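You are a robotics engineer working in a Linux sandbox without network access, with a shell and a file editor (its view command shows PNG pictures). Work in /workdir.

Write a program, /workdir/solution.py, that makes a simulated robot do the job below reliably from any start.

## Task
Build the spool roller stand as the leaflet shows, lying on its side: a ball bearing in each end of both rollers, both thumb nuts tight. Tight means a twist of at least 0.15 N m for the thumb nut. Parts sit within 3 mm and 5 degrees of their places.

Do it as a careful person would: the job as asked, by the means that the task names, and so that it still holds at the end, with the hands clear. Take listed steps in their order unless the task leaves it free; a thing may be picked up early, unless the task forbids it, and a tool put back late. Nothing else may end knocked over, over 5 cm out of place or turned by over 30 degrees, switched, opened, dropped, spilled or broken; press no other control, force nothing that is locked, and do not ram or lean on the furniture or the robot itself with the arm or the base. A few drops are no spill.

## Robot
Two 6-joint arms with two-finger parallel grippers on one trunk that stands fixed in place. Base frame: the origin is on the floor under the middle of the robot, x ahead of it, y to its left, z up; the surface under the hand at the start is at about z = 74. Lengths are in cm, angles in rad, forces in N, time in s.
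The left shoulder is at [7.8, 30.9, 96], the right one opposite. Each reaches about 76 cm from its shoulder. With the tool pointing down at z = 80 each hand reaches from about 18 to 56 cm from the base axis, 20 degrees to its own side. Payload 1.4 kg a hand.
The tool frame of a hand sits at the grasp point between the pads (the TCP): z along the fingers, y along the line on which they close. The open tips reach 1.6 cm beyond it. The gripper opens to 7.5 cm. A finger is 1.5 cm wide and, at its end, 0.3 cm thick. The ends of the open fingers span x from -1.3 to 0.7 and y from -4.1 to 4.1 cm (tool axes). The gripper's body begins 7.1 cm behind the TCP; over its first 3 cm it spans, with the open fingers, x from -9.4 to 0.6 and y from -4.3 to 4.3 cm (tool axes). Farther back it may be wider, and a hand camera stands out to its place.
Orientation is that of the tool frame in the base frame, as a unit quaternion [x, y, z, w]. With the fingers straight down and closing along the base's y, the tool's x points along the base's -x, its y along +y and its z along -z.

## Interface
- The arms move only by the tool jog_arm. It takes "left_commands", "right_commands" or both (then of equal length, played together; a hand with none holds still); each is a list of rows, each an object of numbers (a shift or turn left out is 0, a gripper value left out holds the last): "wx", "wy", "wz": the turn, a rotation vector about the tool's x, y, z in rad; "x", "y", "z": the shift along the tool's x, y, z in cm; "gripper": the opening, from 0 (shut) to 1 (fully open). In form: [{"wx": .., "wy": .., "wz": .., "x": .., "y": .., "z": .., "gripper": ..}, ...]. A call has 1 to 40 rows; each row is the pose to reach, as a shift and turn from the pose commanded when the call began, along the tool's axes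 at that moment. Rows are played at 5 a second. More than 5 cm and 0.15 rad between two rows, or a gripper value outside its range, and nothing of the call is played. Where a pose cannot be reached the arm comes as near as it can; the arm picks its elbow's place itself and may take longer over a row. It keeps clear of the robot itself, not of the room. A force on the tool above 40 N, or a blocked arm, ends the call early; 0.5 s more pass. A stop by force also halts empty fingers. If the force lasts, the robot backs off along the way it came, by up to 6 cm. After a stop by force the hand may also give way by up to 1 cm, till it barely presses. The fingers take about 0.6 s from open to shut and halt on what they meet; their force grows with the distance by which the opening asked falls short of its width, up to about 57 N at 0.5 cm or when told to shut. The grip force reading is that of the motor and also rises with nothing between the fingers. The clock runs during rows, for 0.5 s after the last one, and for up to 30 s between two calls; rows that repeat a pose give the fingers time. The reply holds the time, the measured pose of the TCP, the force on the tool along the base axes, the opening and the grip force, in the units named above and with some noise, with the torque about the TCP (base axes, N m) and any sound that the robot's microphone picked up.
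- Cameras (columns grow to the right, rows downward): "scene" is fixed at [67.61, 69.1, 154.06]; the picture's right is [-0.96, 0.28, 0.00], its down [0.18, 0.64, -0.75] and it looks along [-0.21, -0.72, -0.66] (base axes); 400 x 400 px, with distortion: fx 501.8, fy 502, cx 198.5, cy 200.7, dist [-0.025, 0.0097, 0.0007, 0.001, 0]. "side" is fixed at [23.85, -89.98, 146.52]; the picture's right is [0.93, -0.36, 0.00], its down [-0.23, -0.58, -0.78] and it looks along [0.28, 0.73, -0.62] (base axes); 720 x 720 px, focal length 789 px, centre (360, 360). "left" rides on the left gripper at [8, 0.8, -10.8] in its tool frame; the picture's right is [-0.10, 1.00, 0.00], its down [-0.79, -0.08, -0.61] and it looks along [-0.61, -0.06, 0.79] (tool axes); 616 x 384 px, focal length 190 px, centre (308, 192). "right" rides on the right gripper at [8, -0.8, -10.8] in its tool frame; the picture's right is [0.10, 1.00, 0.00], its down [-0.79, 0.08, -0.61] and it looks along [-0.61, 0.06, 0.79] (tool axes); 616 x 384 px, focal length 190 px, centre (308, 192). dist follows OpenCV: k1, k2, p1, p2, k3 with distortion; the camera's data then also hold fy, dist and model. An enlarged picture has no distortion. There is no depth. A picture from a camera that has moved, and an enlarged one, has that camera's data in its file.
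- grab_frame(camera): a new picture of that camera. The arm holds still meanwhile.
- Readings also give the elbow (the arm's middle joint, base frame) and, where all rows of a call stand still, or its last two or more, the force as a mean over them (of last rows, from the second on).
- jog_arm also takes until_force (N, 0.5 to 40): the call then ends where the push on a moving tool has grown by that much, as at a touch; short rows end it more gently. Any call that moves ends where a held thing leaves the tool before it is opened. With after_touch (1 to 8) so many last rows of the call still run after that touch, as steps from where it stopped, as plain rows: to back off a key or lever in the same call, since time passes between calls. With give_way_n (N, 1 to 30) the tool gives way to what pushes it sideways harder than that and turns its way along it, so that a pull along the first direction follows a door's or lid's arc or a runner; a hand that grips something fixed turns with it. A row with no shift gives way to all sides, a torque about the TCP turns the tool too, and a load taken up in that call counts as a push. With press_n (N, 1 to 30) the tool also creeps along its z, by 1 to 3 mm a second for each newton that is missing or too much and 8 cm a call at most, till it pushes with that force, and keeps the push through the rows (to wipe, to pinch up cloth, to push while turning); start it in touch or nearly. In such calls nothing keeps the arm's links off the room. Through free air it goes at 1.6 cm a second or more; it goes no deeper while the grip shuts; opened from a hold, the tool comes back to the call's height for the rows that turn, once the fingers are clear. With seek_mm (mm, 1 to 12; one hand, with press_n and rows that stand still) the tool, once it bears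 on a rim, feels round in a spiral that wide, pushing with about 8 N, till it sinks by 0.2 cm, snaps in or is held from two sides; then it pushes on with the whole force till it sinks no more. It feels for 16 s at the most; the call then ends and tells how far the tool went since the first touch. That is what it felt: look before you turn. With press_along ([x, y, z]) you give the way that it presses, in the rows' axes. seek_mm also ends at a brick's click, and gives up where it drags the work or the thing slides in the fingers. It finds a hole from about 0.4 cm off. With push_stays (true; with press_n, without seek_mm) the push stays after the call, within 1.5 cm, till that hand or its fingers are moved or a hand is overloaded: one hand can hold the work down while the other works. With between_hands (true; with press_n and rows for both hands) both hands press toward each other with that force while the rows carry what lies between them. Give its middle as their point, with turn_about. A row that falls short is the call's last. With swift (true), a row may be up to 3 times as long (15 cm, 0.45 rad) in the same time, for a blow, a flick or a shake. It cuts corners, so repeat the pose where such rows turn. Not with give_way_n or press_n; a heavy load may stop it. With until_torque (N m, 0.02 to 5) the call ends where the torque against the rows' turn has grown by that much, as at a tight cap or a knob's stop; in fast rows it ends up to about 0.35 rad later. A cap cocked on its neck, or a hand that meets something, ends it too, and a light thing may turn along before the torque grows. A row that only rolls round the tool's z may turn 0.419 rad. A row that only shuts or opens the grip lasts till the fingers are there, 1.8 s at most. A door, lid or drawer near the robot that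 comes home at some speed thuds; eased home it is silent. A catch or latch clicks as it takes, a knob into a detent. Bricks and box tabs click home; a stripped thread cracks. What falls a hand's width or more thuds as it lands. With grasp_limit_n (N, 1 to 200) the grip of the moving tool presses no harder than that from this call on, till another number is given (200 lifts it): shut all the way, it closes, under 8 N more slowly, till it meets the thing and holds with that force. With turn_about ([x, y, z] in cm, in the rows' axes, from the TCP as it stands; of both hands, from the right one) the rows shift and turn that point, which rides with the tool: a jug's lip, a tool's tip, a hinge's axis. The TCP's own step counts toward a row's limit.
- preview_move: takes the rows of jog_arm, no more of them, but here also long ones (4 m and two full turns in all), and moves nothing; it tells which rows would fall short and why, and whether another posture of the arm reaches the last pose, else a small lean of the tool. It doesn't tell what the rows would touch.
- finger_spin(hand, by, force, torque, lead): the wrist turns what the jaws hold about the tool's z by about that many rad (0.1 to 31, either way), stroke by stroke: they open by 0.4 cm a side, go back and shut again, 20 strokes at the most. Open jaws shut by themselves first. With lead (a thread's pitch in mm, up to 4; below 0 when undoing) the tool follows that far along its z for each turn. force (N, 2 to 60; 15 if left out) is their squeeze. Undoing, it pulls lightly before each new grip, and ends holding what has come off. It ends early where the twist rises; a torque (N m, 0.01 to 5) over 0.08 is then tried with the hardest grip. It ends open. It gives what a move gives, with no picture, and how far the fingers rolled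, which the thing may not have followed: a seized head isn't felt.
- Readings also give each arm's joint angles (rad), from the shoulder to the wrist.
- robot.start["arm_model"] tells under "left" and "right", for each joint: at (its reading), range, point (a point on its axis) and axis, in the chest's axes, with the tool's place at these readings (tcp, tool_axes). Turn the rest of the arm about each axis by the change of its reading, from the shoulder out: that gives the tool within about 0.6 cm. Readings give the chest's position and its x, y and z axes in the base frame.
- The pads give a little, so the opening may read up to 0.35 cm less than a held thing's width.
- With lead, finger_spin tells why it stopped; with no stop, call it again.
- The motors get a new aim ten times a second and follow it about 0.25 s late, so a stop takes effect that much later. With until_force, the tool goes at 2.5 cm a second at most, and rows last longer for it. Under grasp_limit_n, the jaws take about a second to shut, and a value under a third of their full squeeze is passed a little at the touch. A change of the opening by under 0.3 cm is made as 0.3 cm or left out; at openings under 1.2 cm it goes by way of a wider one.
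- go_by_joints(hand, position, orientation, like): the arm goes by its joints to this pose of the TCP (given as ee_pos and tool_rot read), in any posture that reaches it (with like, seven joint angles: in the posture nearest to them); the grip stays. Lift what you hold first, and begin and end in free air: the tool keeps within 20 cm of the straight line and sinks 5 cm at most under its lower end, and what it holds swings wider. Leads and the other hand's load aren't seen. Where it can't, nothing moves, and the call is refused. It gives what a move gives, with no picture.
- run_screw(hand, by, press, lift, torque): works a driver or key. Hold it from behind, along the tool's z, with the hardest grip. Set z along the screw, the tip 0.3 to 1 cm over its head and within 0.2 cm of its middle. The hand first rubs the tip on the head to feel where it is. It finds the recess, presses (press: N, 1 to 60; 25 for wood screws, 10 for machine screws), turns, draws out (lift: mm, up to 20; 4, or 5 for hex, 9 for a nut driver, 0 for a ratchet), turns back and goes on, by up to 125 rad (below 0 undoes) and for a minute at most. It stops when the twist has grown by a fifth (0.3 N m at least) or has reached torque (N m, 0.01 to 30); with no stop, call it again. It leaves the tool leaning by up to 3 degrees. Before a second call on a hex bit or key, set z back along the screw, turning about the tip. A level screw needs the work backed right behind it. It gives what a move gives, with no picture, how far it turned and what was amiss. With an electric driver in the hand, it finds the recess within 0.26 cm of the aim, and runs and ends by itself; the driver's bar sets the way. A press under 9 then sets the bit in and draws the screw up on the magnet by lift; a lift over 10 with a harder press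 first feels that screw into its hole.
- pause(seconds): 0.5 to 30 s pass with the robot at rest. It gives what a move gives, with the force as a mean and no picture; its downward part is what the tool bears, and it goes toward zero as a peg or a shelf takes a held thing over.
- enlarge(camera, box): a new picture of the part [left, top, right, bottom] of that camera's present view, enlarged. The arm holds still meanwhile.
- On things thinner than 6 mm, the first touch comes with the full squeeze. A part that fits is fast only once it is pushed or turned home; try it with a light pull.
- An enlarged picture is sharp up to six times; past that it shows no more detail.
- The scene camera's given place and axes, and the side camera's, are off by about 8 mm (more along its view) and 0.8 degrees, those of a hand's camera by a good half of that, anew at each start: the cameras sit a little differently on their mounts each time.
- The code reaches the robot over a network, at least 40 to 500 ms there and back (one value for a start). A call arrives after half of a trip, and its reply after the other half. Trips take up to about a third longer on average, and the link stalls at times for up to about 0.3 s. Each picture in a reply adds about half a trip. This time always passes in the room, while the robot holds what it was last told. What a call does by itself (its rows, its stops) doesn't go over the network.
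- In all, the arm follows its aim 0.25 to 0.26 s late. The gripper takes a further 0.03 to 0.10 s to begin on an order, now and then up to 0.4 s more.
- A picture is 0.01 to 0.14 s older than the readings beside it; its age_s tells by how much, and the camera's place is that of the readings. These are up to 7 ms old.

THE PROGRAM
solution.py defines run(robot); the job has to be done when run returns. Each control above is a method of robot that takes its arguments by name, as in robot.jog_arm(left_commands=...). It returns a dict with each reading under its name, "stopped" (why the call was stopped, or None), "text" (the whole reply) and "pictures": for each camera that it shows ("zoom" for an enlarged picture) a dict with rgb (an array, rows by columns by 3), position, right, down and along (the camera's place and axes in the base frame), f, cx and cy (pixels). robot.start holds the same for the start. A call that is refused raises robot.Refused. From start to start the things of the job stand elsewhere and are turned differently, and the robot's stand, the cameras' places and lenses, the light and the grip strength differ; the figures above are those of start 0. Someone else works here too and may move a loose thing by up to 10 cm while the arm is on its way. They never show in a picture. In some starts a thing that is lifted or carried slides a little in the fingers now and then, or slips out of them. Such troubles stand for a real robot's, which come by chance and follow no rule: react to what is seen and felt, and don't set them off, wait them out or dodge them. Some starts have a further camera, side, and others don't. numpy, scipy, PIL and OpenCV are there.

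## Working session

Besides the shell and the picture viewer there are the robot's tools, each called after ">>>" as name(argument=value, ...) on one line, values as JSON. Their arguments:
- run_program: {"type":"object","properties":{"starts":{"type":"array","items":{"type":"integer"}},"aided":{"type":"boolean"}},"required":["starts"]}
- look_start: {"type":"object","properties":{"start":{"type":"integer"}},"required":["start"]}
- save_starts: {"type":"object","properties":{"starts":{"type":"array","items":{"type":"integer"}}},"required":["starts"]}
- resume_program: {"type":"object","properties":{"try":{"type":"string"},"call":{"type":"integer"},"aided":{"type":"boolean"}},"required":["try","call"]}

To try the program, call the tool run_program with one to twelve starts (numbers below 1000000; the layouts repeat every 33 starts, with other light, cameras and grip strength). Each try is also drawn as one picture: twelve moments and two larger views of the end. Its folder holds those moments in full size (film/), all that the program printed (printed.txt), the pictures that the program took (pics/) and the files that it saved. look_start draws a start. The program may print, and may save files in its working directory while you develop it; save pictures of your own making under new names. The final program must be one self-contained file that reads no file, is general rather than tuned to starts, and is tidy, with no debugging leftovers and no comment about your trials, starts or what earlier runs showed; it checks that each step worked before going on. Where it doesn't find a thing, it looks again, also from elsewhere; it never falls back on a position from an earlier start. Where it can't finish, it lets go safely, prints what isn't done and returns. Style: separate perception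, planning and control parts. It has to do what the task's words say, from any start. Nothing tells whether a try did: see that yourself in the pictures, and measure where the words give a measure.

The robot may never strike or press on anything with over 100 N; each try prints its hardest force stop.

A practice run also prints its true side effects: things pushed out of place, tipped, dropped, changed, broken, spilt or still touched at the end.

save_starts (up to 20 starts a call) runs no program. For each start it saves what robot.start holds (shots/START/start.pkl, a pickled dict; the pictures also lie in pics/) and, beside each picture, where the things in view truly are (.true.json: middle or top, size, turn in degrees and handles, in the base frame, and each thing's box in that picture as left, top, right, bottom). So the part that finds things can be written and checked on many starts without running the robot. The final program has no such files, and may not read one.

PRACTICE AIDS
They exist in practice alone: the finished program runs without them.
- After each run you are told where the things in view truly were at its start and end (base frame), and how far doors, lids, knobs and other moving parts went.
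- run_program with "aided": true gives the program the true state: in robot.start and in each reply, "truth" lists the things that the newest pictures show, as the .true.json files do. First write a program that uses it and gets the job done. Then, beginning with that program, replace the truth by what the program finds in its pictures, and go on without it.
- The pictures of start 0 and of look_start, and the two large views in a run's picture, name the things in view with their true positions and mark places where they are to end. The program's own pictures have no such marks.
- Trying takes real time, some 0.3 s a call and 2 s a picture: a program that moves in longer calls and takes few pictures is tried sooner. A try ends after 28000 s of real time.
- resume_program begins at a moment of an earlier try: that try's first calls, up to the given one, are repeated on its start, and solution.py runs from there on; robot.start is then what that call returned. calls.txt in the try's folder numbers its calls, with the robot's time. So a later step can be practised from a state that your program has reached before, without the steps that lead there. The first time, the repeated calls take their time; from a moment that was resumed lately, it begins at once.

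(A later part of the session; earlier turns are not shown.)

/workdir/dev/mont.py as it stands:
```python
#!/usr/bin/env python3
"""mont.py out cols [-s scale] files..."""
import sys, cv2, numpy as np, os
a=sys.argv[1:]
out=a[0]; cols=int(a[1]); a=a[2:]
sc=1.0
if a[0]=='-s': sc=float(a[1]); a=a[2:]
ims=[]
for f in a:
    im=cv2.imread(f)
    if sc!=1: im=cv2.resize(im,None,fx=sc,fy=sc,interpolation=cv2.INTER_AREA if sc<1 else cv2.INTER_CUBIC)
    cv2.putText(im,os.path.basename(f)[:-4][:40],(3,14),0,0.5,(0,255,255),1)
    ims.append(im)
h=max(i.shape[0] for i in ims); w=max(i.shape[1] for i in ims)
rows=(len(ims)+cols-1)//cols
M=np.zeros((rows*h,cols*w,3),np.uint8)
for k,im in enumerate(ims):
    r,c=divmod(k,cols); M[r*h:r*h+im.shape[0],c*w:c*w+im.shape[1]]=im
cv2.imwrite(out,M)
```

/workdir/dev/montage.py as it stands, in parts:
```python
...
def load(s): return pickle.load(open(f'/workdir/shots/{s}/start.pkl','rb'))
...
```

```bash
cd /workdir; cat runs/*_start4/printed.txt | cut -c1-600; ls runs/*_start4/pics | wc -l
```

```text
/workdir/runs/004_start4 3.13.15 (main, Aug  5 2026, 12:25:43) [GCC 15.3.0] True 2
start wall 0.00 t 0.0 [30.32, -14.61, 99.77] [-0.006, 1.0, -0.001, 0.006] [0.1, 0.6, 0.1] 7.5 None ['scene', 'right', 'left', 'side']
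still wall 0.78 t 0.9 [30.32, -14.62, 99.78] [-0.006, 1.0, -0.001, 0.007] [-0.1, 0.5, -0.4] 7.5 None []
t: 0.9
left_ee_pos: [26.25, 8.22, 99.69]
left_tool_rot: [0.005, 1.0, 0.0, 0.006]
left_force: [-0.2, 0.3, -0.3]
left_mean force: [-0.14, 0.4, 0.17]
left_moment: [0.0, -0.05, 0.0]
left_width: 7.5
left_gripper_force: 0.1
left_joint angles: [0.728, 0.213, 0.0, 1.52, 1.401, 1.58, 0.717]
left_elbow: [11.69, 25.0, 121.79]
right_ee_pos: [30.32, -14.62, 99.78]
right_tool_rot: [-0.006, 1.0, -0.001, 0.007]
right_force: [-0.1, 0.5, -0.4]
right_mean force: [0.3, -0.01, 0.2]
right_moment: [0.02, 0.01, -0.01]
right_width: 7.5
right_gripper_force: 0.1
right_joint angles: [0.497, 0.197, 0.0, 1.534, 1.398, 1.58, 0.485]
right_elbow: [12.29, -26.58, 121.9]
right joints allow a turn about the tool's z of: [1.571, -2.618]
chest position: [-0.0, 0.01, 96.0]
chest axes: [[1.0, 0.0, 0.0], [0.0, 1.0, 0.0], [0.0, 0.0, 1.0]]
{'stopped': None, 't': 0.9, 'left_ee_pos': [26.25, 8.22, 99.69], 'left_tool_rot': [0.005, 1.0, 0.0, 0.006], 'left_force': [-0.2, 0.3, -0.3], 'left_mean force': [-0.14, 0.4, 0.17], 'left_moment': [0.0, -0.05, 0.0], 'left_width': 7.5, 'left_gripper_force': 0.1, 'left_joint angles': [0.728, 0.213, 0.0, 1.52, 1.401, 1.58, 0.717], 'left_elbow': [11.69, 25.0, 121.79], 'right_ee_pos': [30.32, -14.62, 99.78], 'right_tool_rot': [-0.006, 1.0, -0.001, 0.007], 'right_force': [-0.1, 0.5, -0.4], 'right_mean force': [0.3, -0.01, 0.2], 'right_moment': [0.02, 0.01, -0.01], 'right_width': 7.5, 'right_gripper_fo
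x-10 wall 1.09 t 2.7 [40.07, -14.28, 99.72] [0.0, 1.0, 0.004, 0.021] [-4.2, -1.3, -2.4] 7.5 None []
pause wall 0.86 t 4.4 [40.02, -14.33, 99.64] [-0.001, 1.0, 0.003, 0.019] [2.3, 0.8, 0.3] 7.5 None []
t: 4.4
left_ee_pos: [26.25, 8.23, 99.69]
left_tool_rot: [0.005, 1.0, 0.0, 0.006]
left_force: [0.4, 0.5, 0.2]
left_mean force: [0.26, -0.24, 0.21]
left_moment: [-0.01, -0.03, -0.01]
left_width: 7.5
left_gripper_force: 0.0
left_joint angles: [0.728, 0.213, 0.0, 1.52, 1.401, 1.58, 0.717]
left_elbow: [11.69, 25.0, 121.79]
right_ee_pos: [40.02, -14.33, 99.64]
right_tool_rot: [-0.001, 1.0, 0.003, 0.019]
right_force: [2.3, 0.8, 0.3]
right_mean force: [2.31, 1.29, 0.68]
right_moment: [0.05, -0.07, -0.05]
right_width: 7.5
right_gripper_force: 0.2
right_joint angles: [0.391, 0.555, 0.0, 1.04, 1.508, 1.58, 0.389]
right_elbow: [20.71, -23.88, 118.4]
chest position: [-0.0, 0.01, 96.0]
chest axes: [[1.0, 0.0, 0.0], [0.0, 1.0, 0.0], [0.0, 0.0, 1.0]]
y+.1 wall 0.61 t 5.4 [39.98, -14.25, 99.66] [-0.002, 1.0, 0.003, 0.019] [1.4, 0.7, 0.3] 7.5 None []
y+.1 wall 1.24 t 6.4 [39.99, -14.2, 99.7] [-0.003, 1.0, 0.004, 0.021] [-1.8, -0.7, -1.4] 7.5 None []
y+.1 wall 0.54 t 7.3 [39.99, -14.11, 99.69] [-0.004, 1.0, 0.003, 0.021] [0.8, -0.2, -0.1] 7.5 None []
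y+.1 wall 0.54 t 8.3 [40.02, -14.02, 99.7] [-0.004, 1.0, 0.004, 0.022] [-3.8, -1.9, -2.5] 7.5 None []
y+.1 wall 0.56 t 9.2 [39.98, -13.93, 99.7] [-0.005, 1.0, 0.005, 0.022] [-2.3, -1.8, -1.2] 7.5 None []
y+.1 wall 0.53 t 10.2 [39.95, -13.88, 99.7] [-0.006, 1.0, 0.005, 0.022] [-2.1, -2.0, -1.1] 7.5 None []
y-.1 wall 0.54 t 11.2 [39.97, -13.93, 99.71] [-0.005, 1.0, 0.005, 0.022] [-2.1, 0.2, 0.0] 7.5 None []
y-.1 wall 1.23 t 12.2 [40.01, -14.0, 99.71] [-0.005, 1.0, 0.004, 0.022] [-1.2, -0.8, -0.9] 7.5 None []
y-.1 wall 0.58 t 13.1 [40.03, -14.05, 99.7] [-0.004, 1.0, 0.004, 0.022] [-1.7, -0.5, -0.5] 7.5 None []
y-.1 wall 0.65 t 14.1 [39.94, -14.1, 99.62] [-0.003, 1.0, 0.003, 0.019] [1.2, 0.7, 1.4] 7.5 None []
y-.1 wall 0.58 t 15.1 [39.98, -14.21, 99.61] [-0.002, 1.0, 0.003, 0.019] [-1.2, 0.2, -1.5] 7.5 None []
y-.1 wall 0.55 t 16.0 [39.98, -14.21, 99.61] [-0.002, 1.0, 0.003, 0.019] [-0.9, -0.1, -0.9] 7.5 None []
y-.1 wall 0.56 t 17.0 [39.99, -14.33, 99.6] [-0.001, 1.0, 0.003, 0.019] [4.2, 1.4, 0.2] 7.5 None []
y-.1 wall 1.56 t 18.2 [40.03, -14.45, 99.59] [-0.001, 1.0, 0.003, 0.018] [3.4, 1.6, 0.9] 7.5 None []
y-.1 wall 0.58 t 19.1 [39.95, -14.64, 99.54] [0.0, 1.0, 0.002, 0.016] [4.1, 2.4, 1.0] 7.5 None []
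y-.1 wall 0.55 t 20.1 [39.95, -14.65, 99.54] [-0.001, 1.0, 0.002, 0.016] [3.3, 1.9, 1.4] 7.5 None []
z+.1 wall 0.56 t 21.1 [39.92, -14.76, 99.51] [-0.001, 1.0, 0.001, 0.016] [2.7, 0.8, 0.9] 7.5 None []
z+.1 wall 0.68 t 22.0 [39.81, -14.83, 99.38] [-0.001, 1.0, 0.0, 0.013] [4.8, 2.2, 0.9] 7.5 None []
z+.1 wall 1.52 t 23.0 [39.78, -14.82, 99.33] [-0.001, 1.0, 0.0, 0.012] [3.2, 1.6, 1.8] 7.5 None []
z+.1 wall 0.70 t 24.0 [39.69, -14.9, 99.26] [-0.001, 1.0, -0.001, 0.011] [4.6, 2.1, 1.7] 7.5 None []
z+.1 wall 0.63 t 24.9 [39.61, -14.93, 99.15] [-0.001, 1.0, -0.002, 0.009] [4.1, 0.4, 1.6] 7.5 None []
z+.1 wall 0.80 t 25.9 [39.5, -14.97, 99.05] [-0.001, 1.0, -0.002, 0.006] [5.2, 1.8, 2.0] 7.5 None []
z-.1 wall 0.86 t 26.9 [39.49, -14.98, 99.05] [-0.001, 1.0, -0.002, 0.006] [1.9, 1.2, 2.0] 7.5 None []
z-.1 wall 0.69 t 27.8 [39.5, -14.97, 99.11] [-0.001, 1.0, -0.003, 0.007] [0.2, 0.4, -0.7] 7.5 None []
z-.1 wall 1.12 t 28.8 [39.66, -14.92, 99.3] [-0.001, 1.0, -0.001, 0.011] [-1.3, -0.3, -0.8] 7.5 None []
z-.1 wall 0.59 t 29.7 [39.72, -14.85, 99.4] [-0.001, 1.0, 0.0, 0.012] [-1.8, -1.2, -2.0] 7.5 None []
z-.1 wall 0.48 t 30.7 [39.9, -14.78, 99.64] [-0.001, 1.0, 0.002, 0.017] [-3.0, -0.6, -1.7] 7.5 None []
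z-.1 wall 0.49 t 31.7 [40.0, -14.74, 99.73] [-0.001, 1.0, 0.003, 0.019] [-3.5, -1.0, -2.2] 7.5 None []
z-.1 wall 0.49 t 32.6 [40.05, -14.73, 99.83] [-0.001, 1.0, 0.004, 0.021] [-4.2, -1.6, -3.8] 7.5 None []
z-.1 wall 0.50 t 33.6 [40.03, -14.71, 99.86] [-0.002, 1.0, 0.004, 0.021] [1.3, 0.9, 1.1] 7.5 None []
x+.1 wall 1.15 t 34.6 [40.02, -14.71, 99.85] [-0.002, 1.0, 0.004, 0.021] [1.4, 0.7, 0.0] 7.5 None []
x+.1 wall 0.55 t 35.5 [39.85, -14.74, 99.71] [-0.002, 1.0, 0.002, 0.017] [5.1, 0.9, 0.7] 7.5 None []
x+.1 wall 0.55 t 36.5 [39.77, -14.75, 99.76] [-0.002, 1.0, 0.002, 0.017] [4.0, 2.2, 2.3] 7.5 None []
x+.1 wall 0.55 t 37.5 [39.49, -14.86, 99.71] [-0.002, 1.0, 0.001, 0.015] [4.2, 2.1, 1.4] 7.5 None []
x+.1 wall 0.66 t 38.4 [39.45, -14.8, 99.76] [-0.003, 1.0, 0.001, 0.016] [2.8, 1.8, 0.2] 7.5 None []
x+.1 wall 0.60 t 39.4 [39.19, -14.91, 99.81] [-0.003, 1.0, 0.0, 0.013] [3.8, 2.1, 0.6] 7.5 None []
x+.1 wall 1.21 t 40.4 [39.14, -14.91, 99.81] [-0.003, 1.0, 0.0, 0.013] [4.2, 0.6, 0.6] 7.5 None []
x+.1 wall 0.71 t 41.3 [39.02, -14.93, 99.8] [-0.003, 1.0, 0.0, 0.012] [3.7, 1.8, 2.0] 7.5 None []
taken ['stopped', 'text', 'taken', 'pictures'] 0.9648013114929199
5.98 times; it has an f, cx and cy of its own ['stopped', 'text', '5.98 times; it has an f, cx and cy of its own', 'pictures'] 0.7838261127471924 (384, 616, 3)
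3.84 times; it has an f, cx and cy of its own ['stopped', 'text', '3.84 times; it has an f, cx and cy of its own', 'pictures'] 0.7728850841522217 (384, 616, 3)
1.92 times; it has an f, cx and cy of its own ['stopped', 'text', '1.92 times; it has an f, cx and cy of its own', 'pictures'] 0.7237823009490967 (384, 616, 3)
1.00 times; it has an f, cx and cy of its own ['stopped', 'text', '1.00 times; it has an f, cx and cy of its own', 'pictures'] 0.680652379989624 (384, 616, 3)
right hand would fall short: row 1 (row 1: joint 4 at its end (1 is at the shoulder); short by 29.1 cm and 0.0 rad; no clear posture reaches the last pose from here) ['stopped', 'text', 'right hand would fall short', 'pictures'] 0.2977283000946045
18
```

```bash
cd /workdir; cat > dev/kin.py <<'EOF'
import numpy as np
from scipy.spatial.transform import Rotation as Rot
def T_of(R,p):
    T=np.eye(4); T[:3,:3]=R; T[:3,3]=p; return T
def rv(w): return Rot.from_rotvec(w).as_matrix()
J=[0,1,3,4,5,6]
class Kin:
    def __init__(s,start,hand):
        m=start['arm_model'][hand]
        C=np.array(start['chest axes']).T; c=np.array(start['chest position'])
        s.q0=np.array(m['at'])[J]; s.rng=np.array(m['range'])[J]
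        s.pt=np.array(m['point'])[J]@C.T+c
        ax=np.array(m['axis'])[J]@C.T; s.ax=ax/np.linalg.norm(ax,axis=1)[:,None]
        R=Rot.from_matrix(C@np.array(m['tool_axes']).T).as_matrix()
        s.T0=T_of(R,C@np.array(m['tcp'])+c)
    def fk(s,q,jac=False):
        T=np.eye(4); A=[];P=[]
        for a,p,d in zip(s.ax,s.pt,q-s.q0):
            A.append(T[:3,:3]@a); P.append(T[:3,:3]@p+T[:3,3])
            R=rv(a*d); T=T@T_of(R,p-R@p)
        T=T@s.T0
        if not jac: return T
        A=np.array(A);P=np.array(P)
        return T,np.vstack([np.cross(A,T[:3,3]-P).T,A.T])
    def ik(s,T,q):
        q=q.copy()
        for i in range(60):
            F,Jm=s.fk(q,True)
            e=np.r_[T[:3,3]-F[:3,3],20*Rot.from_matrix(T[:3,:3]@F[:3,:3].T).as_rotvec()]
            if np.abs(e).max()<1e-4: break
            Jm[3:]*=20
            d=np.linalg.solve(Jm.T@Jm+0.05*np.eye(6),Jm.T@e)
            q+=d*min(1,0.4/np.abs(d).max())
        return q,np.abs(e).max()
def pose(r,h): return T_of(Rot.from_quat(r[h+'_tool_rot']).as_matrix(),r[h+'_ee_pos'])
def joints(r,h): return np.array(r[h+'_joint angles'])[J]
EOF
python3 - <<'EOF'
import sys,pickle; sys.path.insert(0,'/workdir/dev')
from kin import *
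np.set_printoptions(precision=4,suppress=True,linewidth=200)
log=pickle.load(open('/workdir/runs/004_start4/log.pkl','rb'))
st=log[0][1]; K=Kin(st,'right')
cmd=pose(st,'right'); 
print(K.T0, K.q0)
for tag,r in log:
    d={'x-10':[-10,0,0],'y+.1':[0,.1,0],'y-.1':[0,-.1,0],'z+.1':[0,0,.1],'z-.1':[0,0,-.1],'x+.1':[.1,0,0]}.get(tag,[0,0,0])
    cmd=cmd@T_of(np.eye(3),d)
    q=joints(r,'right'); qc,_=K.ik(cmd,q)
    print(tag.ljust(6),(K.fk(q)[:3,3]-r['right_ee_pos']).round(2),(1000*(q-qc)).round(0),(np.array(r['right_ee_pos'])-cmd[:3,3]).round(2))
EOF
```

```text
[[ -0.9998  -0.0118   0.0131  30.3158]
 [ -0.0118   0.9999  -0.0018 -14.5979]
 [ -0.013   -0.002   -0.9999  99.77  ]
 [  0.       0.       0.       1.    ]] [0.4971 0.1979 1.5347 1.3984 1.5787 0.4857]
start  [ 0.03 -0.    0.04] [ 1. -2.  0. -1.  2.  0.] [0. 0. 0.]
still  [0.03 0.01 0.03] [ 1. -2.  0. -1.  2.  0.] [ 0.   -0.01  0.01]
x-10   [-0.04  0.06  0.  ] [  9. -51.  83. -63.   3.  18.] [-0.25  0.21 -0.17]
pause  [-0.01  0.02  0.02] [  7. -51.  86. -63.   3.  16.] [-0.3   0.16 -0.25]
y+.1   [-0.  0. -0.] [  7. -53.  89. -65.   3.  14.] [-0.34  0.14 -0.23]
y+.1   [0.02 0.01 0.02] [  5. -55.  90. -66.   3.  12.] [-0.33  0.09 -0.19]
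y+.1   [0.01 0.08 0.03] [  7. -57.  93. -69.   3.  12.] [-0.32  0.08 -0.2 ]
y+.1   [ 0.02  0.01 -0.01] [  5. -57.  95. -71.   3.  10.] [-0.29  0.07 -0.19]
y+.1   [0.04 0.04 0.03] [  6. -59.  96. -72.   3.   7.] [-0.33  0.06 -0.19]
y+.1   [0.04 0.06 0.03] [  6. -61. 100. -73.   3.   5.] [-0.36  0.01 -0.19]
y-.1   [0.05 0.04 0.02] [  6. -59.  96. -72.   3.   7.] [-0.34  0.06 -0.18]
y-.1   [0.03 0.07 0.02] [  7. -57.  93. -71.   3.  10.] [-0.3   0.09 -0.18]
y-.1   [0.04 0.06 0.03] [  7. -55.  89. -69.   3.  12.] [-0.28  0.14 -0.19]
y-.1   [ 0.01  0.05 -0.04] [  9. -53.  93. -68.   3.  12.] [-0.38  0.19 -0.27]
y-.1   [0.02 0.02 0.02] [  8. -51.  87. -65.   3.  14.] [-0.34  0.18 -0.28]
y-.1   [0.02 0.02 0.02] [ 10. -49.  84. -63.   3.  16.] [-0.34  0.28 -0.28]
y-.1   [-0.01  0.    0.01] [  9. -49.  85. -62.   3.  19.] [-0.33  0.26 -0.29]
y-.1   [ 0.01 -0.03  0.02] [  7. -47.  82. -61.   3.  18.] [-0.29  0.24 -0.3 ]
y-.1   [ 0.   -0.   -0.01] [  7. -47.  85. -60.   3.  18.] [-0.37  0.15 -0.35]
y-.1   [ 0.    0.   -0.01] [  9. -45.  82. -59.   3.  18.] [-0.37  0.24 -0.35]
z+.1   [ 0.02  0.02 -0.05] [  7. -44.  81. -56.   3.  16.] [-0.4   0.13 -0.28]
z+.1   [-0.    0.03 -0.  ] [  7. -45.  82. -51.   3.  17.] [-0.52  0.06 -0.31]
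z+.1   [-0.01  0.01  0.  ] [  7. -44.  78. -46.   3.  17.] [-0.55  0.07 -0.26]
z+.1   [ 0.02 -0.02 -0.03] [  5. -43.  77. -41.   3.  16.] [-0.64 -0.01 -0.23]
z+.1   [0.02 0.06 0.04] [  7. -44.  76. -38.   3.  17.] [-0.72 -0.04 -0.24]
z+.1   [0.   0.05 0.06] [  7. -44.  77. -34.   3.  17.] [-0.83 -0.08 -0.24]
z-.1   [0.01 0.06 0.06] [  7. -46.  83. -38.   3.  17.] [-0.84 -0.09 -0.34]
z-.1   [0.02 0.05 0.02] [  7. -47.  88. -43.   3.  16.] [-0.83 -0.08 -0.38]
z-.1   [-0.02  0.05  0.03] [  7. -48.  85. -46.   3.  16.] [-0.67 -0.03 -0.29]
z-.1   [0.01 0.01 0.03] [  7. -49.  86. -51.   3.  16.] [-0.61  0.04 -0.29]
z-.1   [ 0.03  0.03 -0.04] [  7. -48.  81. -56.   3.  15.] [-0.42  0.11 -0.15]
z-.1   [ 0.01  0.02 -0.03] [  7. -50.  82. -61.   3.  15.] [-0.32  0.15 -0.16]
z-.1   [ 0.01  0.03 -0.01] [  7. -51.  83. -63.   3.  15.] [-0.27  0.16 -0.16]
z-.1   [ 0.   -0.    0.01] [  7. -55.  91. -68.   3.  15.] [-0.29  0.18 -0.23]
x+.1   [ 0.01 -0.    0.02] [  6. -49.  82. -65.   3.  15.] [-0.2   0.18 -0.24]
x+.1   [-0.01  0.03 -0.04] [  7. -44.  83. -62.   3.  14.] [-0.27  0.15 -0.38]
x+.1   [-0.01  0.01  0.  ] [  6. -44.  79. -59.   3.  13.] [-0.25  0.14 -0.33]
x+.1   [ 0.04  0.03 -0.03] [  5. -44.  83. -56.   3.  12.] [-0.43  0.03 -0.38]
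x+.1   [ 0.04  0.03 -0.01] [  7. -41.  75. -53.   3.  12.] [-0.37  0.1  -0.32]
x+.1   [ 0.02  0.03 -0.05] [  6. -45.  81. -50.   3.  11.] [-0.53 -0.01 -0.27]
x+.1   [-0.01  0.04 -0.01] [  6. -43.  76. -47.   3.  10.] [-0.48 -0.01 -0.27]
x+.1   [ 0.04  0.03 -0.01] [  5. -40.  72. -44.   3.   9.] [-0.5  -0.03 -0.28]
```

```bash
cd /workdir; cat > dev/ex.py <<'EOF'
"""exploration helpers"""
import numpy as np, cv2, pickle, time
from kin import *
np.set_printoptions(precision=3,suppress=True,linewidth=200)
DOWN=np.diag([-1.,1,-1])
def Rz(a): return rv([0,0,a])
def ori(yaw,tilt=0,roll=0):
    "yaw: heading of -x tool; tilt: outward"
    return Rz(np.radians(yaw))@rv([0,-np.radians(tilt),0])@DOWN@Rz(np.radians(roll))
def truth(r,name): return [t for t in r['truth'] if t['name']==name]
class Ex:
    def __init__(s,robot):
        s.r=robot; s.last=robot.start; s.log=[]; s.pics=[]
        s.cmd={h:pose(robot.start,h) for h in('left','right')}
    def rec(s,tag,r,h):
        s.last=r
        s.log.append((tag,h,s.cmd[h].copy(),{k:v for k,v in r.items() if k not in('pictures','truth')}))
        return r
    def rows(s,h,T,step=2.5,astep=0.1):
        D=np.linalg.inv(s.cmd[h])@T
        w=Rot.from_matrix(D[:3,:3]).as_rotvec(); p=D[:3,3]
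        n=int(max(1,np.ceil(np.linalg.norm(p)/step),np.ceil(np.linalg.norm(w)/astep)))
        return [dict(zip(('x','y','z','wx','wy','wz'),map(float,np.r_[p,w]*k/n))) for k in range(1,n+1)]
    def move(s,h,T,tag='',step=2.5,astep=0.1,hold=0,grip=None,**kw):
        rows=s.rows(h,T,step,astep); rows+= [dict(rows[-1]) for _ in range(hold)]
        if grip is not None:
            for r in rows: r['gripper']=grip
        r=s.r.jog_arm(**{h+'_commands':rows},**kw)
        s.cmd[h]=T.copy()
        if r['stopped']: print('STOPPED',tag,r['stopped']); s.cmd[h]=pose(r,h)
        return s.rec(tag,r,h)
    def pic(s,h,tag,box=None):
        if box is None: p=s.r.grab_frame(camera=h)['pictures'][h]
        else: p=s.r.enlarge(camera=h,box=[float(b) for b in box])['pictures']['zoom']
        s.pics.append((tag,h,p,len(s.log)-1)); cv2.imwrite(f'p_{tag}.png',p['rgb'][...,::-1]); return p
    def zoom_at(s,h,tag,p0,pts,margin=1.25,maxz=6):
        uv=proj(p0,np.array(pts,float)); c=(uv.min(0)+uv.max(0))/2; d=(uv.max(0)-uv.min(0))*margin
        H,W=p0['rgb'].shape[:2]; z=max(1,min(maxz,W/max(d[0],1),H/max(d[1],1)))
        w,hh=W/z/2,H/z/2; c=np.clip(c,[w,hh],[W-w,H-hh])
        return s.pic(h,tag,[c[0]-w,c[1]-hh,c[0]+w,c[1]+hh])
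    def save(s):
        pickle.dump(dict(start={k:v for k,v in s.r.start.items()},log=s.log,pics=s.pics),open('log.pkl','wb'))
def proj(p,X):
    d=X-p['position']; z=d@p['along']
    return np.stack([p['cx']+p['f']*(d@p['right'])/z,p['cy']+p['f']*(d@p['down'])/z],-1)
def corners(t):
    a=np.radians(t['yaw']); s=np.array(t['size'])/2
    return np.array([Rz(a)@(s*[i,j,k])+t['centre'] for i in(-1,1) for j in(-1,1) for k in(-1,1)])
EOF
cat > solution.py <<'EOF'
import sys; sys.path.insert(0,'/workdir/dev')
from ex import *
def run(robot):
    E=Ex(robot); st=robot.start
    ax=truth(st,'axle plate')[0]
    E.move('left',T_of(ori(0,10),[30,40,97]))
    h='right'; k=0
    for pos,o in [([40,-9,88],ori(0,10)),([44,-9,88],ori(0,0)),([46,-12,88],ori(30,15)),([44,-6,88],ori(-30,10)),([42,-9,88],ori(60,0)),([40,-12,88],ori(90,0)),([40,-12,88],ori(30,0)),([36,-12,88],ori(0,0)),([46,-9,88],ori(20,25)),([46,-9,95],ori(20,15)),([40,-9,88],ori(0,10))]:
        r=E.move(h,T_of(o,pos),hold=2)
        p=E.pic(h,f'w{k}'); E.zoom_at(h,f'ax{k}',p,corners(ax)); k+=1
    for name,i,dz,off in [('thumb nut',1,5,-3),('cross brace',0,9,-3),('side plate',0,7,-7)]:
        t=sorted(truth(st,name),key=lambda t:-t['centre'][0])[i]; c=np.array(t['centre'])
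        E.move(h,T_of(ori(0,5),[E.cmd[h][0,3],E.cmd[h][1,3],92]))
        E.move(h,T_of(ori(0,5),[c[0]+off,c[1],92]))
        E.move(h,T_of(ori(0,5),c+[off,0,dz]),hold=2)
        n=name.split()[1]
        p=E.pic(h,f'w{n}'); E.zoom_at(h,f'z{n}',p,corners(t))
    E.move(h,T_of(ori(0,5),[40,-35,95]))
    h='left'
    for name,i,dz,off in [('ball bearing',0,4,-1),('flanged roller',1,9,-2)]:
        t=sorted(truth(st,name),key=lambda t:-t['centre'][0])[i]; c=np.array(t['centre'])
        E.move(h,T_of(ori(0,5),[E.cmd[h][0,3],E.cmd[h][1,3],92]))
        E.move(h,T_of(ori(0,0),[c[0]+off,c[1],92]))
        E.move(h,T_of(ori(0,0),c+[off,0,dz]),hold=2)
        n=name.split()[1]
        p=E.pic(h,f'w{n}'); E.zoom_at(h,f'z{n}',p,corners(t))
    # friction test
    E.move(h,T_of(ori(0,0),[36,15,90]))
    rng=np.random.default_rng(0)
    T0=T_of(ori(-20,10),[36,15,88])
    E.move(h,T0)
    for i in range(30):
        sc=[3,0.5,0.2][i%3]
        T=E.cmd[h].copy(); T[:3,3]=(T0[:3,3] if i%3==0 else T[:3,3])+rng.uniform(-sc,sc,3)*[1,1,.6]
        E.move(h,T,tag='fr',step=1.5)
    for g in (0.5,0.3,0.0):
        E.move(h,E.cmd[h],grip=g); E.pic(h,f'g{g}'); E.pic(h,f'gz{g}',[308-103,192-64,308+103,192+64])
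    E.save()
EOF
```

```text
(no output)
```

>>> run_program(starts=[4], aided=true)

```text
start 4: the program ran to its end; ended at 118 s after 101 calls; force stops 0; side effects: none; picture: runs/005_start4/film.png
truly, at the start (base frame, cm): axle plate middle [46.9, -9.0, 79.0], turned -89.0 degrees; ball bearing middle [37.0, 25.1, 75.9], turned -108.0 degrees; flanged roller middle [39.3, 1.9, 77.7], turned -72.0 degrees; ball bearing middle [33.9, 15.2, 75.9], turned -108.0 degrees; ball bearing middle [35.4, 20.2, 75.9], turned -108.0 degrees; flanged roller middle [50.8, 23.5, 77.7], turned -59.0 degrees; ball bearing middle [32.3, 10.3, 75.9], turned -108.0 degrees; cross brace middle [30.5, -36.2, 79.0], turned -57.0 degrees; side plate middle [56.9, -27.5, 75.6], turned -110.0 degrees; thumb nut middle [44.9, -36.0, 74.7], turned 9.0 degrees; thumb nut middle [32.3, -22.4, 74.7], turned 27.0 degrees; peg board middle [34.6, 17.7, 75.1], turned -108.0 degrees; brace holder middle [30.5, -36.2, 74.6], turned -57.0 degrees; plate rest middle [56.9, -27.5, 74.6], turned -110.0 degrees
truly, at the end (base frame, cm): axle plate middle [46.9, -9.0, 79.0], turned -89.0 degrees; ball bearing middle [37.0, 25.1, 75.9], turned -108.0 degrees; flanged roller middle [39.3, 1.9, 77.7], turned -72.0 degrees; ball bearing middle [33.9, 15.2, 75.9], turned -108.0 degrees; ball bearing middle [35.4, 20.2, 75.9], turned -108.0 degrees; flanged roller middle [50.8, 23.5, 77.7], turned -59.0 degrees; ball bearing middle [32.3, 10.3, 75.9], turned -108.0 degrees; cross brace middle [30.5, -36.2, 79.0], turned -57.0 degrees; side plate middle [56.9, -27.5, 75.6], turned -110.0 degrees; thumb nut middle [44.9, -36.0, 74.7], turned 9.0 degrees; thumb nut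 middle [32.3, -22.4, 74.7], turned 27.0 degrees; peg board middle [34.6, 17.7, 75.1], turned -108.0 degrees; brace holder middle [30.5, -36.2, 74.6], turned -57.0 degrees; plate rest middle [56.9, -27.5, 74.6], turned -110.0 degrees; leaflet middle [70.8, 4.4, 87.3], turned -85.0 degrees
```

```bash
cd /workdir; R=$(ls -d runs/* | tail -1); cat $R/printed.txt | cut -c1-300; dev/mont.py view/a.png 3 $R/p_ax?.png $R/p_w0.png;  dev/mont.py view/b.png 3 $R/p_z*.png $R/p_wbearing.png $R/p_g*.png
```

```text
(no output)
```

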